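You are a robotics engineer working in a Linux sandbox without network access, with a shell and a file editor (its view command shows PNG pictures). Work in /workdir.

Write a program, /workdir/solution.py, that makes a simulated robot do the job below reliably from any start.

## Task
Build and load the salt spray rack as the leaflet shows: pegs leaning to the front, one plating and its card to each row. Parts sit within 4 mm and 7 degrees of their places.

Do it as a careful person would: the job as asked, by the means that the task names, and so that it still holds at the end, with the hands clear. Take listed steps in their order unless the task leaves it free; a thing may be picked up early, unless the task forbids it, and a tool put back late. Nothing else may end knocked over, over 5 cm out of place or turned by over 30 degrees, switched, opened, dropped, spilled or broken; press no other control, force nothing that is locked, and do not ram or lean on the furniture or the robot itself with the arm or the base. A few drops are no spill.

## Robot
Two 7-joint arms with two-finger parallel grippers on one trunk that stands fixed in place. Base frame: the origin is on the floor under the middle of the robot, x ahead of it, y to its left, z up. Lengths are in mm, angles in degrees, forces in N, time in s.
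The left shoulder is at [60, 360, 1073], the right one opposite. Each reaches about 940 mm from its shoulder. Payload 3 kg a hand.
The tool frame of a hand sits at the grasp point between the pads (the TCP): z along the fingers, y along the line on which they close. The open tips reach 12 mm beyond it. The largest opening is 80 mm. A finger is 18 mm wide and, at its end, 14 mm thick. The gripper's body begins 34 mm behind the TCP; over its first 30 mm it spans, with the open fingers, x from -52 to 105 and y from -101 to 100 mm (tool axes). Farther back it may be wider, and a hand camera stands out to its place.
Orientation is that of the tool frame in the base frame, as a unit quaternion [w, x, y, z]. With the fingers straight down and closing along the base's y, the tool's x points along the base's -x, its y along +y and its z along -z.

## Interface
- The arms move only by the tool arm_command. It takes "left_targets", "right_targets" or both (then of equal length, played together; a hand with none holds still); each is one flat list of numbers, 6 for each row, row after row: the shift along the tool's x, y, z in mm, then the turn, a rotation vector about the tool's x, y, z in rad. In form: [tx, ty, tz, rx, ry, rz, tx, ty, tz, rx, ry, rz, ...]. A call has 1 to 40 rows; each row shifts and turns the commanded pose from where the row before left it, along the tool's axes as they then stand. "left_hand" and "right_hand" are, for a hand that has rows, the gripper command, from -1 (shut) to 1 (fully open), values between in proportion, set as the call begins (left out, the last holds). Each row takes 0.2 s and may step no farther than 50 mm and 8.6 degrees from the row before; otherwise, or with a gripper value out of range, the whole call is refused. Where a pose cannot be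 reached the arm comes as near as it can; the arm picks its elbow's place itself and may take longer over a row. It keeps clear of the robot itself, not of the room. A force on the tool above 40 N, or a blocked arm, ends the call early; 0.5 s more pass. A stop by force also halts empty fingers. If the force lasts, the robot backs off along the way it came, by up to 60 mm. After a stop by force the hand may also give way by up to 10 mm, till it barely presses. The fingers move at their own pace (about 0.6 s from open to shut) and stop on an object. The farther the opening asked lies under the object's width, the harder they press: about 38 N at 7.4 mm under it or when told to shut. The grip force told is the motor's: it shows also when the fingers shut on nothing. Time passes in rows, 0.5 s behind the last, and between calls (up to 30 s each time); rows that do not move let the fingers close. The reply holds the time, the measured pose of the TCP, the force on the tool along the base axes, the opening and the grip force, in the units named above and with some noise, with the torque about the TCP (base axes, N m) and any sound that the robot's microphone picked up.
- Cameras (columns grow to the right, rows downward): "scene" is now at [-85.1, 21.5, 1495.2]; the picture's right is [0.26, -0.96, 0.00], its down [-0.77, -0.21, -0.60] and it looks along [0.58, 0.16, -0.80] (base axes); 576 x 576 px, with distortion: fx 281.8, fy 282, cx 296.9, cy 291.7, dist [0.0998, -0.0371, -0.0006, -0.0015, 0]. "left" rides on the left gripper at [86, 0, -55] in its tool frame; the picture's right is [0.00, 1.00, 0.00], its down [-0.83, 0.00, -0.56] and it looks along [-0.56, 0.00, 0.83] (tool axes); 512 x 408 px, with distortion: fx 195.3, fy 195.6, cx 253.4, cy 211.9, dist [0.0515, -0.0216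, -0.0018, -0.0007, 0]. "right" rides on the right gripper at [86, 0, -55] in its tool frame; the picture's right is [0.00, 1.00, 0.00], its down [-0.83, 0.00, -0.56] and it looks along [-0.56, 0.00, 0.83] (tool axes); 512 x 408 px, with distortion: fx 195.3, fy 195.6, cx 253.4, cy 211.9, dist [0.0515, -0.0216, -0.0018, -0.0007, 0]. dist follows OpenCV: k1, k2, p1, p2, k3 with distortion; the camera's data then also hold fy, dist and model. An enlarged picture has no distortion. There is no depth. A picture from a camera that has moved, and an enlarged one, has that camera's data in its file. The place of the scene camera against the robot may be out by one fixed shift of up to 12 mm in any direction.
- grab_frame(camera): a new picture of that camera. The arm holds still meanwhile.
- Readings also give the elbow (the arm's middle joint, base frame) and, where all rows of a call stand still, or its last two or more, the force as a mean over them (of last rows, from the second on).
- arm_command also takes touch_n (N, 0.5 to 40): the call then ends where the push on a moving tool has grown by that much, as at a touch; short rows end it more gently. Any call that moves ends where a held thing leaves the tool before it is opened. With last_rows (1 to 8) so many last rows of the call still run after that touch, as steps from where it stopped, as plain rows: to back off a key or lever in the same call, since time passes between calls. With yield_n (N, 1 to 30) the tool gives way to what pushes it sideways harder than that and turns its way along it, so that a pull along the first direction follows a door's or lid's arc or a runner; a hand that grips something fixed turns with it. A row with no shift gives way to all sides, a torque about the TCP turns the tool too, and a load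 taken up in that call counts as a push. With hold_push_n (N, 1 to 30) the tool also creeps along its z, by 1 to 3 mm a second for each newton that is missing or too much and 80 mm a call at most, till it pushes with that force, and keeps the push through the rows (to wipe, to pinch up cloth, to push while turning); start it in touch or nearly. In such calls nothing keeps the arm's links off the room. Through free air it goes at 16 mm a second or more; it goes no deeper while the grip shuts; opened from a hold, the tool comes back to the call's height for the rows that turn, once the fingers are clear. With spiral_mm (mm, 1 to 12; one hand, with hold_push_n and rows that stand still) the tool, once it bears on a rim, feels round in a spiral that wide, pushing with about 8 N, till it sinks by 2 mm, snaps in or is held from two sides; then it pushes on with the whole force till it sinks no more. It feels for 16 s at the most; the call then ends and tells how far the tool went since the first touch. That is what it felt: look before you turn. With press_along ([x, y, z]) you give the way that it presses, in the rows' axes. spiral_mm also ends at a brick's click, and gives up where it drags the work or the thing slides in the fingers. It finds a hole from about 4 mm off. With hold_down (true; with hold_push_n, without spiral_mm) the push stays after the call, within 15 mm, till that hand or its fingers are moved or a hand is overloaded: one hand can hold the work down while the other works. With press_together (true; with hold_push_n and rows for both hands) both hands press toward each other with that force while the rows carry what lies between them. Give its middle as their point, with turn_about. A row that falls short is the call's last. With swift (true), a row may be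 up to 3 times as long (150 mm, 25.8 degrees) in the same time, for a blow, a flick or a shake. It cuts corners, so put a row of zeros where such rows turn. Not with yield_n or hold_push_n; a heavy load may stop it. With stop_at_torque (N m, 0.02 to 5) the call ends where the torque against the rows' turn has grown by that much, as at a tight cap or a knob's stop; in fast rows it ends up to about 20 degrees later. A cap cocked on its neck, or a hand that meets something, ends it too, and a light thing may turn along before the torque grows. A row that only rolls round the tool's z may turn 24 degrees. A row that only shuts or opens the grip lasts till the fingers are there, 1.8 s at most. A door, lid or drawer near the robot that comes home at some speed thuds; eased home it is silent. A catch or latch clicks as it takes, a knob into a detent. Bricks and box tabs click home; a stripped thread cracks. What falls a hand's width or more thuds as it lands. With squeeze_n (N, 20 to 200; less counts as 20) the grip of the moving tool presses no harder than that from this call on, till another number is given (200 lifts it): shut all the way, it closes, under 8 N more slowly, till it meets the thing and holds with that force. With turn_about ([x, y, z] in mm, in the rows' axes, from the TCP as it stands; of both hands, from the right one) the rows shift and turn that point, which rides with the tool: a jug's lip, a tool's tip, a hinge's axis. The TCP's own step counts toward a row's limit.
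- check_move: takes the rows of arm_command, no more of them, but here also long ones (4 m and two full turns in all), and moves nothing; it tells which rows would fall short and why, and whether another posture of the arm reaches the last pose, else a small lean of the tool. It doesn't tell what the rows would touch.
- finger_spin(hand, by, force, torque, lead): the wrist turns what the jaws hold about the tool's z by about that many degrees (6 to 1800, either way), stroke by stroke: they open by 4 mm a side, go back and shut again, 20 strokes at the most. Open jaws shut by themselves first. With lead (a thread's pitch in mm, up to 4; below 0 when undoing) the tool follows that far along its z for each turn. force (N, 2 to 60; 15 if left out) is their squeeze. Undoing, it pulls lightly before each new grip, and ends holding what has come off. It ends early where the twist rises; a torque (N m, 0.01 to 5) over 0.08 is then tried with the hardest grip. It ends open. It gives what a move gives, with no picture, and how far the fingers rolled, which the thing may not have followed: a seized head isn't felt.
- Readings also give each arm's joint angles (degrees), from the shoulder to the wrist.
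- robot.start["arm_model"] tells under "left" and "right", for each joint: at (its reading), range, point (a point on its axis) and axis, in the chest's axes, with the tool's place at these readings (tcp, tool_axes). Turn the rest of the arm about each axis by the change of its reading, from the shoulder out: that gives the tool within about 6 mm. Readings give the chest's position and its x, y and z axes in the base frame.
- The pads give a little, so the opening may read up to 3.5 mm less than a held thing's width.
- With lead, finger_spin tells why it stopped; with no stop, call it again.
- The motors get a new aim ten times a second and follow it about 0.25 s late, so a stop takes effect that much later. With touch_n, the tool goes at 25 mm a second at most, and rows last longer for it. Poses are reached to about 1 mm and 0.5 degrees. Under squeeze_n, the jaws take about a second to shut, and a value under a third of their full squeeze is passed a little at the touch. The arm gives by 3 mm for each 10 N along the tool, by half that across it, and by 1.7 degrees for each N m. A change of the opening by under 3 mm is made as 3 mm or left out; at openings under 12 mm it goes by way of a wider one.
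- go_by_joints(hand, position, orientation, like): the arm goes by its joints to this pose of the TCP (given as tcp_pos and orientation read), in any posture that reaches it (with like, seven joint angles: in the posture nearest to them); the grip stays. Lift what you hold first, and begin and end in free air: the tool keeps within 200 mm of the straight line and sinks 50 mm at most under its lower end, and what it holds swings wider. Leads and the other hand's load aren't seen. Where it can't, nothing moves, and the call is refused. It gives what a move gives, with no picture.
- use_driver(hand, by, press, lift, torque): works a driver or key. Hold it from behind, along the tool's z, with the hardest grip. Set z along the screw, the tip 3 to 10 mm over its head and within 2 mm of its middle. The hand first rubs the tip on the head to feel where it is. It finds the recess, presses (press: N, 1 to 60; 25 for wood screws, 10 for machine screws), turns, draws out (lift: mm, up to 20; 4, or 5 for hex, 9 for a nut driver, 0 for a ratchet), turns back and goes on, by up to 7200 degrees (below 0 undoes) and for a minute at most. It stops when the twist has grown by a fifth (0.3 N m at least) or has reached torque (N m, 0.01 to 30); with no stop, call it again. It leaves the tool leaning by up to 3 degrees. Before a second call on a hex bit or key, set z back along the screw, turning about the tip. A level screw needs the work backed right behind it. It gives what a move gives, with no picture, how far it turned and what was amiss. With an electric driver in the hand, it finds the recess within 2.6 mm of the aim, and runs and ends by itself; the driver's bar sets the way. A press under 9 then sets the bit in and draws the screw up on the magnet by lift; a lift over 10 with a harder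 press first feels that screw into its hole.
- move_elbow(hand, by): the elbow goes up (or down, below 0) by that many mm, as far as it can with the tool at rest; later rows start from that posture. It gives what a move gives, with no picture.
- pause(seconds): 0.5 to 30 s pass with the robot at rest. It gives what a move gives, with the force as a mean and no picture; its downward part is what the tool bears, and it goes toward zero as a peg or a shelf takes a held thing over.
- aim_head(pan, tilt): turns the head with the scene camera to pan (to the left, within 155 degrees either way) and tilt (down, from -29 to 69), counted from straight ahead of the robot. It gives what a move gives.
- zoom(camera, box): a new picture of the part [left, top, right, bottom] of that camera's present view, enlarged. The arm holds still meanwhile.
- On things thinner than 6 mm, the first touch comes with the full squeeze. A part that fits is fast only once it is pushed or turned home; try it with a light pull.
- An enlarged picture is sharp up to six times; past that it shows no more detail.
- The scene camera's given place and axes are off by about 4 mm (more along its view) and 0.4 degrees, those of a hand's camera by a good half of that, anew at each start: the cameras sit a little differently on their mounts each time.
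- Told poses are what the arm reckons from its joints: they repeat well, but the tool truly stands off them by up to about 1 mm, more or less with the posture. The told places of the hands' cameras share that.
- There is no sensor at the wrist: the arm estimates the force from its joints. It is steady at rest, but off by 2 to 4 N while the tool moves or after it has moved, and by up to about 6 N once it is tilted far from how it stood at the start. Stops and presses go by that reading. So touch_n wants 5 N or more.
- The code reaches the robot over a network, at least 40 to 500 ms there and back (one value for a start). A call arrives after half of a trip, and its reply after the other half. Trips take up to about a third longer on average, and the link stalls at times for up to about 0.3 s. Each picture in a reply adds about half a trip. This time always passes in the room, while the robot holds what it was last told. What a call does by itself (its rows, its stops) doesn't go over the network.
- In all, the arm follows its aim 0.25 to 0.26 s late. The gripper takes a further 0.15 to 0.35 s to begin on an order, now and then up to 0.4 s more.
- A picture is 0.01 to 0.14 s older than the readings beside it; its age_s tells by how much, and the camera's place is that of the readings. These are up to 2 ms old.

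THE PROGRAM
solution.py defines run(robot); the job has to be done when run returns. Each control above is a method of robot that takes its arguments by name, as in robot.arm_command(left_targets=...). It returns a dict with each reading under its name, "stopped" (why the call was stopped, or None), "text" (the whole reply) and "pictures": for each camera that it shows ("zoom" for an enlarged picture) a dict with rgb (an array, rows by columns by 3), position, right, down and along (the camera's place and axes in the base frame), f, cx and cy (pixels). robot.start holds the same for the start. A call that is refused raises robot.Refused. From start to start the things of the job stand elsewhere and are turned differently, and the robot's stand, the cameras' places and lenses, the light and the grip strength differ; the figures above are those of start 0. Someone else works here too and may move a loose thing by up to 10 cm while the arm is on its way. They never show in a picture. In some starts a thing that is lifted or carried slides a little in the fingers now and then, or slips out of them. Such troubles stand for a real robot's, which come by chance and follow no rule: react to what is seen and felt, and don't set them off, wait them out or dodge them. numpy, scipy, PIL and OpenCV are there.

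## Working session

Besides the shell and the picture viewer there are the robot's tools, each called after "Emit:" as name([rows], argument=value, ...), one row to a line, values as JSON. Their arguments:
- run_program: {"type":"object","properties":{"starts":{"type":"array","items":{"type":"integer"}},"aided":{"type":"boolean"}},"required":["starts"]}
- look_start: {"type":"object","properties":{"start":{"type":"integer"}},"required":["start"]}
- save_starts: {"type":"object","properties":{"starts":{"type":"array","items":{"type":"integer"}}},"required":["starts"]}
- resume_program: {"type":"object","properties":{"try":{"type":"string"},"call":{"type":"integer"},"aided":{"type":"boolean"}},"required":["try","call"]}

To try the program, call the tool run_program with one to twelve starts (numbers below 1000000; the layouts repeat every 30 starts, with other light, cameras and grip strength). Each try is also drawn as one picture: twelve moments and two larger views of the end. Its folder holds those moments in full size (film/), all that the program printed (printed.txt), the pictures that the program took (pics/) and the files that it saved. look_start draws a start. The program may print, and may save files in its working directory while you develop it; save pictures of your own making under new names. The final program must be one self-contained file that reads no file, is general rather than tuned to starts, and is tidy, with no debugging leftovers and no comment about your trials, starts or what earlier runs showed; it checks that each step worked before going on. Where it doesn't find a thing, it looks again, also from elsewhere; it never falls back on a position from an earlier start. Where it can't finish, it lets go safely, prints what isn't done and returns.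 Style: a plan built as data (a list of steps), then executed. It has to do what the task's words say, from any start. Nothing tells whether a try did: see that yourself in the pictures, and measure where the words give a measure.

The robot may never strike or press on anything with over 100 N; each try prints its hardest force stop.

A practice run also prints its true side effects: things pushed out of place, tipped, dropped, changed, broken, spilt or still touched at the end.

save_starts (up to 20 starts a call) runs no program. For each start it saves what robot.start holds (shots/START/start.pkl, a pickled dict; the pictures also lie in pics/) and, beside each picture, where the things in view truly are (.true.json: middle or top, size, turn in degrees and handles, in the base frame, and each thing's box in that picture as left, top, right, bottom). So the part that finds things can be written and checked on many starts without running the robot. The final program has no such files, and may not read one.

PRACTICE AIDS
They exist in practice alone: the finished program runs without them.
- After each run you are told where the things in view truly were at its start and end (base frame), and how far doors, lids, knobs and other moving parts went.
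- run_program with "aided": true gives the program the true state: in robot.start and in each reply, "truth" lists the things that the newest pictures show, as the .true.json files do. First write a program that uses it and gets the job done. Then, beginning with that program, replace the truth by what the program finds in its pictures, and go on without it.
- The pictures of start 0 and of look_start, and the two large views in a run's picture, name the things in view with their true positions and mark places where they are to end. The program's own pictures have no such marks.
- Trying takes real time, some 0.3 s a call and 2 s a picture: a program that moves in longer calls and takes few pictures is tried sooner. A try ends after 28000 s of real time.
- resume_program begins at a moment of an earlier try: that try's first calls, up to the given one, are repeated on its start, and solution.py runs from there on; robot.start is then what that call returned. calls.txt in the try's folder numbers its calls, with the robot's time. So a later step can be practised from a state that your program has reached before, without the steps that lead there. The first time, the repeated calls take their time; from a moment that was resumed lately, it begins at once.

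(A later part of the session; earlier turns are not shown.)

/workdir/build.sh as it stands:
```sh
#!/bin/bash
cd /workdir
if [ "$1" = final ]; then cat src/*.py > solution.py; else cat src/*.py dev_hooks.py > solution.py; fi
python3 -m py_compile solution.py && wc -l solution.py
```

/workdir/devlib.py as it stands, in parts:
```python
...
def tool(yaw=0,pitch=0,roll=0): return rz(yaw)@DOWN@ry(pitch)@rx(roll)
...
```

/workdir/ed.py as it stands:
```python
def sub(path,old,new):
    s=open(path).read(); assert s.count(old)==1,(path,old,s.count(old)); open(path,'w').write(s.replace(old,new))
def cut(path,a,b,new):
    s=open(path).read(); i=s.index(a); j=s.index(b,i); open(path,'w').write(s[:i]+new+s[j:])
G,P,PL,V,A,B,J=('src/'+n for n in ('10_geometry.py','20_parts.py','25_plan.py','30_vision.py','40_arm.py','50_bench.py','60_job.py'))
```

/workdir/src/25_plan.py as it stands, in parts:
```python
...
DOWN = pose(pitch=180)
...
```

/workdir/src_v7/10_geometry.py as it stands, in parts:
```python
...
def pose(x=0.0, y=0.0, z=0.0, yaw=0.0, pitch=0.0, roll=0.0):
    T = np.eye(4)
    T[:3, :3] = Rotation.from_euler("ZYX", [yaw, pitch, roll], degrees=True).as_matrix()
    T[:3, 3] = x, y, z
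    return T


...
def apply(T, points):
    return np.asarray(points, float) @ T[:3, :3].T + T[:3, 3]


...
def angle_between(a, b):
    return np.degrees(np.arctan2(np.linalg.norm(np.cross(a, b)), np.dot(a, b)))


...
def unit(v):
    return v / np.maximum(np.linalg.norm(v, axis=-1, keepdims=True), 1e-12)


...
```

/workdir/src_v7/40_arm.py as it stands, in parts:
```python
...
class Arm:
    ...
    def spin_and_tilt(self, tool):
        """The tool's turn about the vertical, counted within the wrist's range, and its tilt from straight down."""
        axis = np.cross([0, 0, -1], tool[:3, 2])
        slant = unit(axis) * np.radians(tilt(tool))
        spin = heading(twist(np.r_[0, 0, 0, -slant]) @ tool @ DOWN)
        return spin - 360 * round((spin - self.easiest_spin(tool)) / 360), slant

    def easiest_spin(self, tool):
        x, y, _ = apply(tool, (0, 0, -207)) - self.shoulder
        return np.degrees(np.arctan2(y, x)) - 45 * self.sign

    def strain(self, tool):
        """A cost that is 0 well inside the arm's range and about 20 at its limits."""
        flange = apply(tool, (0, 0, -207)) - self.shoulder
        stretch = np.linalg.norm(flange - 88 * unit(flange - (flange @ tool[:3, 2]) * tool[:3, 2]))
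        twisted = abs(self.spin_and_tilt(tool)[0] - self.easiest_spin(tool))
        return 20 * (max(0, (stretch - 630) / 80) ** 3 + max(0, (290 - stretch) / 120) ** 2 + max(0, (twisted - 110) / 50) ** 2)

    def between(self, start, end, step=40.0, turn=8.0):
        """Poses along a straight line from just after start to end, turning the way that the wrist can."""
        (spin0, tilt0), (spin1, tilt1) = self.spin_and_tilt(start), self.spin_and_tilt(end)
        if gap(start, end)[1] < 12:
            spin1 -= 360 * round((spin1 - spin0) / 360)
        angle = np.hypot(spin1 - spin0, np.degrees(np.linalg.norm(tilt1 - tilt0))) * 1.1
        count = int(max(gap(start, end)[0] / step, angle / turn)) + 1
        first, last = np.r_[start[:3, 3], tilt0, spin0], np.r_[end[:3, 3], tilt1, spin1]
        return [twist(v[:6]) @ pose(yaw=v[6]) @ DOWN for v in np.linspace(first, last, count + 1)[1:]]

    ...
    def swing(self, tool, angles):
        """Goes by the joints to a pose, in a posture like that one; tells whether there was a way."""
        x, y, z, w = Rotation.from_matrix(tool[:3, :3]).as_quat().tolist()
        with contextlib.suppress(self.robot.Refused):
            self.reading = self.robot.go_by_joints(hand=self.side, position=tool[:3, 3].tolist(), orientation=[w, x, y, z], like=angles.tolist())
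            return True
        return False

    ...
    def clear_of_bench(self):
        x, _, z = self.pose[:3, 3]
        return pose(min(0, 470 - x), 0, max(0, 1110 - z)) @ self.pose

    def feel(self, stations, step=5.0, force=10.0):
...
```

```bash
cd /workdir && python3 - <<'E'
exec(open('ed.py').read())
cut(A,"        flange = apply(tool, (0, 0, -207)) - self.shoulder\n        stretch","    def between(",'''        flange, along = apply(tool, (0, 0, -207)) - self.shoulder, tool[:3, 2]
        wrist = flange - 88 * unit(flange - (flange @ along) * along)
        stretch = np.linalg.norm(wrist)
        forearm = 12 + np.degrees(np.arccos(min(1, (stretch ** 2 + 393 ** 2 - 327 ** 2) / (2 * 393 * stretch))))
        bent_back = forearm - angle_between(wrist, along)
        twisted = abs(self.spin_and_tilt(tool)[0] - self.easiest_spin(tool))
        return 20 * (max(0, (stretch - 630) / 80) ** 3 + max(0, (290 - stretch) / 120) ** 2
                     + max(0, (bent_back - 10) / 25) ** 2 + max(0, (twisted - 110) / 50) ** 2)

''')
sub(A,'''        x, _, z = self.pose[:3, 3]
        return pose(min(0, 470 - x), 0, max(0, 1110 - z)) @ self.pose
''','''        x, y, z = self.pose[:3, 3]
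        return pose(min(x, 390), y, max(z, 1110), self.spin_and_tilt(self.pose)[0]) @ DOWN
''')
sub(A,'''like=angles.tolist())
            return True''','''like=angles.tolist())
            return not self.reading["stopped"]''')
sub(A,"tells whether there was a way.","tells whether it got there.")
E
./build.sh; (timeout 500 python3 off3.py $(seq 0 14) > o1.txt &  timeout 500 python3 off3.py $(seq 15 29) > o2.txt; wait); cat o1.txt o2.txt | cut -c1-150
```

```text
1965 solution.py
0 r13(1,5) l11(0,5) r12(0,5) 1s
1 r19(1,6)t30S0,-30,0 l14(0,6)t30S-30,-20,22 r14(0,5) 3s
2 l17(3,6)t30 l11(0,5)S-20,-30,0 r12(0,5) 1s
3 r15(1,7) r14(0,7)S-30,-10,22 r13(0,5) 2s
4 r13(1,5) r12(0,5)S-20,-30,0 r12(0,5) 1s
5 r12(1,5)S-0,-20,0 l12(0,7)S-40,-10,22 r11(0,5) 3s
6 r12(1,5) r12(1,5) r11(0,5) 0s
7 l12(1,5) l10(0,5) l12(0,5) 1s
8 r12(1,5) l11(0,5)S-10,0,22 r20(4,6)t30 1s
9 r11(1,5) r10(0,5)S-10,-10,0 r11(0,5) 0s
10 r12(1,5) r14(0,6)t30 r11(0,5) 0s
11 r16(1,7) r12(0,5) r17(0,6)t30 1s
12 l15(1,6)t30 r16(1,6)t30 r12(0,5) 1s
13 l14(1,7) l13(0,7) r12(0,5) 0s
14 r15(1,7) r12(0,5) r12(0,5) 1s
15 l11(1,5) l10(0,5) l11(0,5) 0s
16 r14(1,5) r13(0,7)S-10,0,11 r11(0,5) 1s
17 r12(1,5) l11(0,5) r12(0,5) 1s
18 r12(1,5) r11(0,5) r11(0,5) 0s
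19 r12(1,5) l10(0,5) r12(0,5) 0s
20 r12(1,5) r15(0,6)t30 r12(0,5) 0s
21 r16(2,7) l10(0,5)S-40,0,22 r11(0,5) 2s
22 r17(3,7) l15(0,6)t30 r15(0,7) 1s
23 r14(3,5) l12(0,7)S-20,0,22 r11(0,5) 2s
24 r13(1,5) r11(0,5) r15(0,7) 1s
25 r13(2,5) l14(0,6)t30S-40,-10,22 r11(0,5) 3s
26 r12(1,5)S-10,-10,0 r13(0,7)S-20,-10,22 r15(1,7) 2s
27 r16(1,6)t30 r14(0,7)S-10,0,22 r13(0,5) 1s
28 r15(1,7) l12(0,5)S-20,0,22 r26(9,6)t30 1s
29 r12(1,5) r11(0,5) r11(0,5) 1s
```

```bash
cd /workdir && ls && cat build.sh && wc src/*.py
```

```text
__pycache__
body.py
build.sh
cam0.py
col.py
dev_hooks.py
devlib.py
drop2_hooks.py
drop3_hooks.py
drop_hooks.py
ed.py
endm.png
endm.py
exp1.py
exp2.py
exp3.py
exp4.py
fg2.py
fg3.py
fg4.py
fg5.py
fitgeo.py
hl.py
hs.py
lg.sh
m.png
m2.png
mkres.py
mont.py
o1.txt
o2.txt
off.py
off2.py
off3.py
off4.py
off5.py
off6.py
off7.py
off_base.py
ov.py
pics
runs
shots
slips.py
solution.py
src
src_v1
src_v2
src_v3
src_v4
src_v5
src_v6
src_v7
start0
summ.py
t1.py
t10.py
t11.py
t12.py
t13.py
t14.py
t15.py
t16.py
t2.py
t3.py
t4.py
t5.py
t6.py
t7.py
t8.py
t9.py
vt.py
w2.py
w3.py
w4.py
w5.py
w6.py
w7.py
wall.py
worlds.pkl
#!/bin/bash
cd /workdir
if [ "$1" = final ]; then cat src/*.py > solution.py; else cat src/*.py dev_hooks.py > solution.py; fi
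python3 -m py_compile solution.py && wc -l solution.py
  199   929  8009 src/10_geometry.py
   88   584  4382 src/20_parts.py
  147  1006  6973 src/25_plan.py
  310  2198 17985 src/30_vision.py
  199  1171 10082 src/40_arm.py
  313  1922 17214 src/50_bench.py
  589  3602 31581 src/60_job.py
 1845 11412 96226 total
```

```bash
cd /workdir && cat src/10_geometry.py src/20_parts.py src/25_plan.py
```

```text
"""Builds and loads the salt spray rack: two ends, three peg bars, twelve test nuts, three lot cards."""
import contextlib
import functools
import itertools
from dataclasses import dataclass

import cv2
import numpy as np
from scipy import ndimage
from scipy.interpolate import RegularGridInterpolator
from scipy.spatial import ConvexHull
from scipy.spatial.transform import Rotation


# ---------------------------------------------------------------- poses (4 x 4, mm and degrees)

def pose(x=0.0, y=0.0, z=0.0, yaw=0.0, pitch=0.0, roll=0.0):
    T = np.eye(4)
    T[:3, :3] = Rotation.from_euler("ZYX", [yaw, pitch, roll], degrees=True).as_matrix()
    T[:3, 3] = x, y, z
    return T


def pose_of(origin, *axes):
    T = pose(*origin)
    T[:3, :3] = Rotation.from_matrix(np.array(axes, float).T).as_matrix()
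    return T


def twist(v):
    """The pose for a shift in mm and a rotation vector in rad."""
    T = np.eye(4)
    T[:3, :3] = Rotation.from_rotvec(v[3:]).as_matrix()
    T[:3, 3] = v[:3]
    return T


def untwist(T):
    return np.r_[T[:3, 3], Rotation.from_matrix(T[:3, :3]).as_rotvec()]


def inv(T):
    return np.linalg.inv(T)


def apply(T, points):
    return np.asarray(points, float) @ T[:3, :3].T + T[:3, 3]


def heading(T):
    return np.degrees(np.arctan2(T[1, 0], T[0, 0]))


def angle_between(a, b):
    return np.degrees(np.arctan2(np.linalg.norm(np.cross(a, b)), np.dot(a, b)))


def tilt(tool):
    """How far the tool points away from straight down."""
    return angle_between(tool[:3, 2], (0, 0, -1))


def gap(A, B):
    """Distance and angle between two poses."""
    v = untwist(inv(A) @ B)
    return np.linalg.norm(v[:3]), np.degrees(np.linalg.norm(v[3:]))


def unit(v):
    return v / np.maximum(np.linalg.norm(v, axis=-1, keepdims=True), 1e-12)


# ---------------------------------------------------------------- solids

def box(x, y, z):
    return np.array(list(itertools.product(x, y, z)), float)


def ring(radius, z, sides=20):
    a = np.arange(sides) * 2 * np.pi / sides
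    return np.c_[radius * np.cos(a), radius * np.sin(a), np.full(sides, z)]


def rounded(length, width, radius, z):
    x, y = length / 2 - radius, width / 2 - radius
    return np.vstack([ring(radius, z, 12) + corner for corner in box((-x, x), (-y, y), (0,))])


def pocket(x, y, length, width, floor, top, lead):
    """A rectangular recess with a chamfered mouth, as two cuts."""
    def section(grow, z):
        return box((x - length / 2 - grow, x + length / 2 + grow), (y - width / 2 - grow, y + width / 2 + grow), z)
    return [section(0, (floor, top)), np.r_[section(0, (top - lead,)), section(lead, (top + 0.01,))]]


class Solid:
    """Convex pieces joined together, less convex cuts; holds sample points along all their edges."""

    def __init__(self, pieces, cuts=(), step=3.0):
        self.pieces = pieces
        self.corners = np.vstack(pieces)
        self.low, self.high = self.corners.min(0), self.corners.max(0)
        self.centre, self.size = (self.low + self.high) / 2, np.linalg.norm(self.high - self.low)
        self.is_cut = np.array([False] * len(pieces) + [True] * len(cuts))
        self.planes, samples = [], []
        for corners in [*pieces, *cuts]:
            hull = ConvexHull(corners)
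            self.planes.append(np.unique(hull.equations.round(6), axis=0))
            for i, neighbours in enumerate(hull.neighbors):
                for k, j in enumerate(neighbours):
                    if i < j and hull.equations[i, :3] @ hull.equations[j, :3] < 0.9999:
                        a, b = corners[np.delete(hull.simplices[i], k)]
                        length = np.linalg.norm(b - a)
                        count = max(1, round(length / step))
                        share = min(1.0, length / count / step)
                        samples += [np.r_[a + (b - a) * (n + 0.5) / count, (b - a) / length, share] for n in range(count)]
        samples = np.array(samples)
        samples = samples[((samples[:, :3] > self.low - 0.4) & (samples[:, :3] < self.high + 0.4)).all(1)]
        self.points, self.tangents, self.shares = samples[:, :3], samples[:, 3:6], samples[:, 6]

    def cast(self, origin, rays):
        """Distance (inf for a miss) and surface normal where rays from one point first meet the solid."""
        rows = np.arange(len(rays))
        enter, leave, normals = [], [], []
        for planes, cut in zip(self.planes, self.is_cut):
            slope = rays @ planes[:, :3].T
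            slope[np.abs(slope) < 1e-9] = 1e-9
            t = -(planes[:, :3] @ origin + planes[:, 3]) / slope
            near, far = np.where(slope < 0, t, -np.inf), np.where(slope > 0, t, np.inf)
            enter.append(near.max(1))
            leave.append(far.min(1))
            normals.append(-planes[far.argmin(1), :3] if cut else planes[near.argmax(1), :3])
        enter, leave = np.array(enter), np.array(leave)
        hits = np.where((enter < leave) & (leave > 0), np.where(self.is_cut[:, None], leave, enter), np.inf)
        within = (hits[:, None] + 0.02 > enter) & (hits[:, None] + 0.02 < leave)
        hits[~within[:, ~self.is_cut].any(1) | within[:, self.is_cut].any(1)] = np.inf
        first = hits.argmin(0)
        return hits[first, rows], np.array(normals)[first, rows]

    def edges_seen_from(self, eye):
        """Indices of the samples that lie on a visible crease or outline."""
        offset = self.points - eye
        distance = np.linalg.norm(offset, axis=1)
        across = np.cross(unit(offset), self.tangents)
        sides = [self.cast(eye, unit(offset + s * 0.08 * unit(across))) for s in (1, -1)]
        (t1, n1), (t2, n2) = [(np.minimum(t, 1e6), n) for t, n in sides]
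        here = np.minimum(np.abs(t1 - distance), np.abs(t2 - distance)) < 1.2
        crease = ((n1 * n2).sum(1) < 0.85) | (np.abs(t1 - t2) > 2.5)
        return np.flatnonzero(here & crease & (np.linalg.norm(across, axis=1) > 0.15))

    def distance(self, points, limit):
        """A lower bound on the distance to the nearest of the points (below 0 inside), at most limit."""
        near = points[((points > self.low - limit) & (points < self.high + limit)).all(1)]
        depth = np.array([(near @ planes[:, :3].T + planes[:, 3]).max(1) for planes in self.planes])
        return np.vstack([depth[~self.is_cut].min(0), -depth[self.is_cut]]).max(0).min(initial=limit)


@dataclass(eq=False)
class Body:
    solid: Solid
    pose: np.ndarray
    colour: str = ""

    @property
    def centre(self):
        return apply(self.pose, self.solid.centre)

    @property
    def corners(self):
        return apply(self.pose, self.solid.corners)

    @property
    def span(self):
        """The radius of a close look at it."""
        return 40 + self.solid.size / 2

    def moved(self, move):
        return Body(self.solid, move @ self.pose, self.colour)

    def surrounds(self, point, margin):
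        local = apply(inv(self.pose), point)
        return (local > self.solid.low - margin).all() and (local < self.solid.high + margin).all()

    def hides(self, eye, points):
        """Which of the points this body hides from the eye."""
        local = inv(self.pose)
        eye, points = apply(local, eye), apply(local, points)
        if (np.minimum(eye, points.min(0)) > self.solid.high).any() or (np.maximum(eye, points.max(0)) < self.solid.low).any():
            return np.zeros(len(points), bool)
        return self.solid.cast(eye, unit(points - eye))[0] < np.linalg.norm(points - eye, axis=1) - 0.5

    def clearance(self, other, limit):
        """The gap between two bodies, at most limit."""
        relative = inv(self.pose) @ other.pose
        corners = apply(relative, other.solid.corners)
        if (corners.min(0) > self.solid.high + limit).any() or (corners.max(0) < self.solid.low - limit).any():
            return limit
        return min(self.solid.distance(apply(relative, other.solid.points), limit),
                   other.solid.distance(apply(inv(relative), self.solid.points), limit))


# ---------------------------------------------------------------- the things, each with its origin under its middle

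BENCH = 750.0
SLOT_X, SLOT_FLOOR = 105.0, 10.0
STEPS = {"front": (-50.0, 40.0), "middle": (0.0, 60.0), "back": (50.0, 80.0)}
NOTCH_DEPTH = 12.0
PEGS = [pose(x, 0, 16, roll=15) for x in (-76, -38, 0, 38)]
CARD_SLOT = pose(77, 0, 21)


def end_solid():
    pieces = []
    for y, top in STEPS.values():
        pieces.append(box((-9, 9), (y - 25, y + 25), (0, top - NOTCH_DEPTH)))
        for s in (-1, 1):
            pieces.append(np.r_[box((-9, 9), (y + s * 25, y + s * 7.4), (0, top - 1.5)),
                                box((-9, 9), (y + s * 25, y + s * 8.9), (top,))])
    return Solid(pieces, step=2.5)


def bar_solid():
    tenons = box((-118, 118), (-7, 7), (0.5, 12))
    beam = np.r_[box((-94.5, 94.5), (-12,), (0, 12.8)), box((-94.5, 94.5), (12,), (0, 19.2))]
    holder = box((60.7, 93.3), (-8, 8), (5, 34))
    peg = np.r_[ring(3.5, -2), ring(3.5, 17), ring(2, 20)]
    return Solid([tenons, beam, holder, *(apply(T, peg) for T in PEGS)],
                 pocket(CARD_SLOT[0, 3], 0, 24.6, 4.6, CARD_SLOT[2, 3], 34, 1.0), step=2.5)


def nut_solid():
    body = np.r_[ring(9.8, 1, 6), ring(9.8, 29, 6), ring(8.45, 0, 24), ring(8.45, 30, 24)]
    bore = [np.r_[ring(4.5, -1), ring(4.5, 31)], np.r_[ring(4.5, 29.2), ring(5.25, 30.01)], np.r_[ring(4.5, 0.8), ring(5.25, -0.01)]]
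    return Solid([body], bore, step=1.5)


@functools.cache
def hand_solid(opening, with_camera=True):
    """The gripper in its tool frame, with the wrist behind it."""
    pieces = [np.r_[box((-18, 18), (-95, 95), (-34,)), box((-22, 22), (-100, 100), (-43,)), box((-31, 31), (-102, 102), (-100,))],
              box((-52, -28), (-18, 18), (-80, -40)), np.r_[ring(50, -100, 12), ring(58, -330, 12)]]
    for s in (-1, 1):
        def finger(inner, outer, half_width, z):
            return box((-half_width, half_width), (s * (opening / 2 + inner), s * (opening / 2 + outer)), z)
        pieces += [finger(0, 14, 9, (-6.5, 12)), np.r_[finger(8, 14.5, 9, (-6.5,)), finger(16, 26, 10.5, (-22,))],
                   finger(10, 26, 10.5, (-34, -22))]
    if with_camera:
        pieces += [apply(pose(92.5, 0, -64.5, pitch=-34), box((-12, 12), (-14, 14), (-11, 11))),
                   np.r_[box((30,), (-6, 6), (-98, -86)), box((85,), (-6, 6), (-74, -62))]]
    return Solid(pieces, step=6.0)


@functools.cache
def swept_hand(opening, slant):
    """The room that the hand takes on the last stretch of a way that runs at that angle to its fingers."""
    way = apply(pose(pitch=slant), (0, 0, -38))
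    return Solid([np.r_[piece, piece + way] for piece in hand_solid(opening).pieces], step=7.0)


BASE = Solid([box((-130, 130), (-90, 90), (0, 22))],
             [cut for s in (-1, 1) for cut in pocket(s * SLOT_X, 0, 18.8, 150.8, SLOT_FLOOR, 22, 1.5)], step=4.0)
END, BAR, NUT = end_solid(), bar_solid(), nut_solid()
CARD = Solid([box((-12, 12), (-2, 2), (0, 40))], step=1.5)
STAND = Solid([box((-75, 75), (-17.7, 17.7), (0, 15.7))], [box((x - 13, x + 13), (-3, 3), (5, 16)) for x in (-50, 0, 50)])
TRAY = Solid([np.r_[rounded(236, 180, 20, 0), rounded(236, 180, 20, 13)]],
             [np.r_[rounded(204, 148, 6, 3), rounded(284, 228, 46, 58)]], step=6.0)
LEAFLET = Solid([np.r_[box((-212, 212), (0, 125), (0,)), box((-212, 212), (83,), (289,))]], step=6.0)
WALL = Solid([box((10, 300), (-1500, 1500), (0, 2000))], step=500)
TOP = Solid([box((100, 1500), (-1500, 1500), (-60, 0))], step=500)
SHOULDER = Solid([np.r_[ring(120, -350, 10), ring(120, 130, 10)]], step=60)


class PadEdges:
    """The sharp edges of the finger pads as the hand's own camera sees them, at one opening."""
    opening = 24.0

    def __init__(self):
        lines = np.array([[(8.5, 1, 9.6), (8.5, 9, 9.6)], [(8.5, 9.46, 9.6), (8.5, 9.46, -5.9)],
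                          [(8.5, 8.1, -5.9), (-8.55, 8.1, -5.8)], [(-8.55, 8, -5.8), (-8.55, 0.5, -5.8)],
                          [(-8.55, -0.13, -5.8), (-3.5, -0.13, -5.8)]]) + [0, self.opening / 2, 0]
        lines = np.r_[lines, lines * [1, -1, 1]]
        self.points = np.vstack([np.linspace(a, b, 20)[2:-2] for a, b in lines])
        self.tangents = np.repeat(unit(lines[:, 1] - lines[:, 0]), 16, axis=0)
        self.shares = np.ones(len(self.points))

    def edges_seen_from(self, eye):
        return np.arange(len(self.points))


# ---------------------------------------------------------------- how parts are handled, and the plan

DOWN = pose(pitch=180)
X, Y, Z = np.eye(3)


@dataclass(eq=False)
class Grasp:
    """A way to hold a part."""
    pose: np.ndarray        # of the tool, in the part's frame
    width: float            # of the part there
    pinch: float = 9.0      # how far under that width the fingers close
    cost: float = 0.0
    slack: float = 0.0      # how far above its pose the ground may stop the hand

    @property
    def gape(self):
        """The opening with which the hand comes and leaves."""
        return round(max(self.width + 7, 14))


def both_ways(angles):
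    return sorted({*angles, *(-angle for angle in angles)})


def grasps(point, yaws, pitches, width, **more):
    """Grasps from above on a part that stands, pitched either way round a point."""
    return [Grasp(pose(*point, yaw) @ DOWN @ pose(pitch=pitch), width, **more) for yaw in yaws for pitch in both_ways(pitches)]


def side_grasps(point, ups, closing, pitches, width, depth, slack=4.0, **more):
    """Grasps on a part that lies with one of these axes up; the fingertips reach that deep under the point."""
    found = []
    for up, sign, pitch in itertools.product(ups, (1, -1), both_ways(pitches)):
        frame, slant = pose_of(point, sign * np.cross(closing, up), sign * closing, up), np.radians(abs(pitch))
        back = 12 + (9 * np.sin(slant) - depth) / np.cos(slant)
        found.append(Grasp(frame @ DOWN @ pose(pitch=pitch) @ pose(z=-back), width, slack=slack, **more))
    return found


def flat_pinches(height, closing, pitches, width, cost):
    """Grasps by the edges on a card that lies flat, with the fingertips right down on the ground."""
    return side_grasps((0, 0, height), (Y,), closing, pitches, width, 2.8, slack=3.0, pinch=5.0, cost=cost)


def from_top_end(grasps):
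    return [grasp for grasp in grasps if tilt(grasp.pose) < 90]


@functools.cache
def fingertip_touches():
    """Ways to hold the end of one finger just over the origin, with the hand narrow or wide open."""
    found = []
    for pitch, roll, width, side in itertools.product(both_ways((0, 15, 30, 45)), both_ways((0, 8, 16)), (7, 73), (1, -1)):
        turn, inner = DOWN @ pose(pitch=pitch, roll=roll), (width + 7) / 2
        tip = apply(turn, box((-9, 9), (side * inner, side * (inner + 14)), (12,)))
        tool = pose(*Z - tip[tip[:, 2] < tip[:, 2].min() + 0.5].mean(0)) @ turn
        if Body(hand_solid(width + 7), tool).corners[:, 2].min() > -15:
            found += [Grasp(pose(yaw=yaw) @ tool, width, cost=width / 40) for yaw in range(0, 360, 15)]
    return found


def blinds_camera(grasp):
    """Whether a bar that is held so lies close in front of the hand's camera."""
    x, _, z = apply(grasp.pose, (86, 0, -55))
    return abs(x) < 118 and z < 60


@dataclass(eq=False)
class Kind:
    """A sort of part."""
    solid: Solid
    grasps: list            # fit for putting it in
    rough_grasps: list      # fit only for moving it about
    symmetries: list        # turns that leave it the same
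    rests: list             # its ways to lie, first as it is laid out
    yaws: tuple             # the headings that differ when it is laid out
    depth: float            # how deep it goes home
    lean: float = 0.0       # how far it may lean as it is stood on the bench
    wobble: float = 0.0     # a cost for standing it on the bench
    props: tuple = ()       # its ways to lie against other things
    aliases: tuple = ()     # shifts after which many of its edges still fit a picture


@dataclass(eq=False)
class Part(Body):
    """A part as last seen; one that is askew does not rest flat on the bench."""
    kind: Kind = None
    askew: bool = False


def resting(*heights_and_turns):
    return [pose(z=BENCH + height, pitch=pitch, roll=roll) for height, pitch, roll in heights_and_turns]


ENDS = Kind(
    solid=END,
    grasps=grasps((0, 15, 53), (90, -90), (0, 15), 18) + grasps((0, 33, 70), (90, -90), (0, 15), 18, cost=1)
    + grasps((0, 15, 53), (90, -90), (30,), 18, cost=3) + grasps((0, 33, 70), (90, -90), (30,), 18, cost=3),
    rough_grasps=side_grasps((0, 50, 71), (X, -X), Y, (0, 30, 45), 50, 8)
    + side_grasps((0, 12, 30), (X, -X), Z, (0, 20), 60, 8) + side_grasps((0, -38, 20), (X, -X), Z, (0, 20), 40, 8, cost=2),
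    symmetries=[pose()], rests=resting((0, 0, 0), (9, 90, 0), (9, -90, 0)), yaws=(-180, 180), depth=12)
BARS = Kind(
    solid=BAR,
    grasps=grasps((10, 0, 14), (0, 180), (0,), 24)
    + [grasp for x in (19, -19, -45, -70, -84) for grasp in grasps((x, 0, 16), (0, 180), (0, 15), 24, cost=abs(x) / 15)
       if not blinds_camera(grasp)]
    + grasps((77, 0, 33.5), (90, -90), (0,), 32.6, cost=5),
    rough_grasps=side_grasps((77, 0, 29), (Y, -Y), X, (0, 30, 45), 32.6, 9.5),
    symmetries=[pose()], rests=resting((0, 0, 0), (12, 0, 90), (12, 0, -90)), yaws=(-180, 180), depth=12, lean=20,
    aliases=(pose(24), pose(-24), pose(38), pose(-38)))
NUTS = Kind(
    solid=NUT,
    grasps=grasps((0, 0, 27), (0,), (0, 15, 30), 17, slack=3.0),
    rough_grasps=side_grasps((0, 0, 22), (Y,), X, (0, 30, 45), 19.6, 7.5) + side_grasps((0, 0, 15), (Y,), Z, (0, 20), 30, 7.5, cost=2),
    symmetries=[flip @ pose(yaw=yaw) for flip in (pose(), pose(z=30, pitch=180)) for yaw in range(0, 360, 60)],
    rests=resting((3, 0, 0), (10, 0, 90)), yaws=(0, 60), depth=20, lean=12, props=resting((8, 0, 55)))
CARDS = Kind(
    solid=CARD,
    grasps=grasps((0, 0, 40), (90,), (0, 15, 30, 45), 24, pinch=5.0) + grasps((0, 0, 38), (0,), (0, 15, 30, 45), 4, pinch=4.0, cost=12)
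    + from_top_end(flat_pinches(31, X, (30, 45), 24, cost=3)) + from_top_end(side_grasps((0, 0, 30), (X, -X), Y, (45,), 4, 5, pinch=4.0, cost=12)),
    rough_grasps=flat_pinches(20, X, (0, 15, 30), 24, cost=0) + flat_pinches(20, Z, (0, 15, 30), 40, cost=2)
    + flat_pinches(7, X, (0, 15, 30), 24, cost=2) + flat_pinches(33, X, (0, 15), 24, cost=2),
    symmetries=[pose(), pose(yaw=180)], rests=resting((5, 0, 0), (2, 0, -90)), yaws=(-180, 0), depth=13, wobble=35,
    props=resting((2, 0, -55), (13, 90, 0)))


@dataclass(eq=False)
class Step:
    """Puts a part at its seat in the frame of the first of the rack's parts that guide it."""
    name: str
    kind: Kind
    colour: str
    guides: tuple
    seat: np.ndarray


ROWS = (("back", "black", "green"), ("middle", "gold", "red"), ("front", "silver", "blue"))
PLAN = [
    *(Step(f"{side} end", ENDS, "white", ("base",), pose(x, 0, SLOT_FLOOR)) for side, x in (("right", SLOT_X), ("left", -SLOT_X))),
    *(Step(f"{row} bar", BARS, "white", ("base", "left end", "right end"), pose(0, y, SLOT_FLOOR + top - NOTCH_DEPTH))
      for row, (y, top) in STEPS.items()),
    *(Step(f"{plating} nut {n}", NUTS, plating, (f"{row} bar",), peg) for row, plating, _ in ROWS for n, peg in enumerate(PEGS, 1)),
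    *(Step(f"{colour} card", CARDS, colour, (f"{row} bar",), CARD_SLOT) for row, _, colour in ROWS),
]
```

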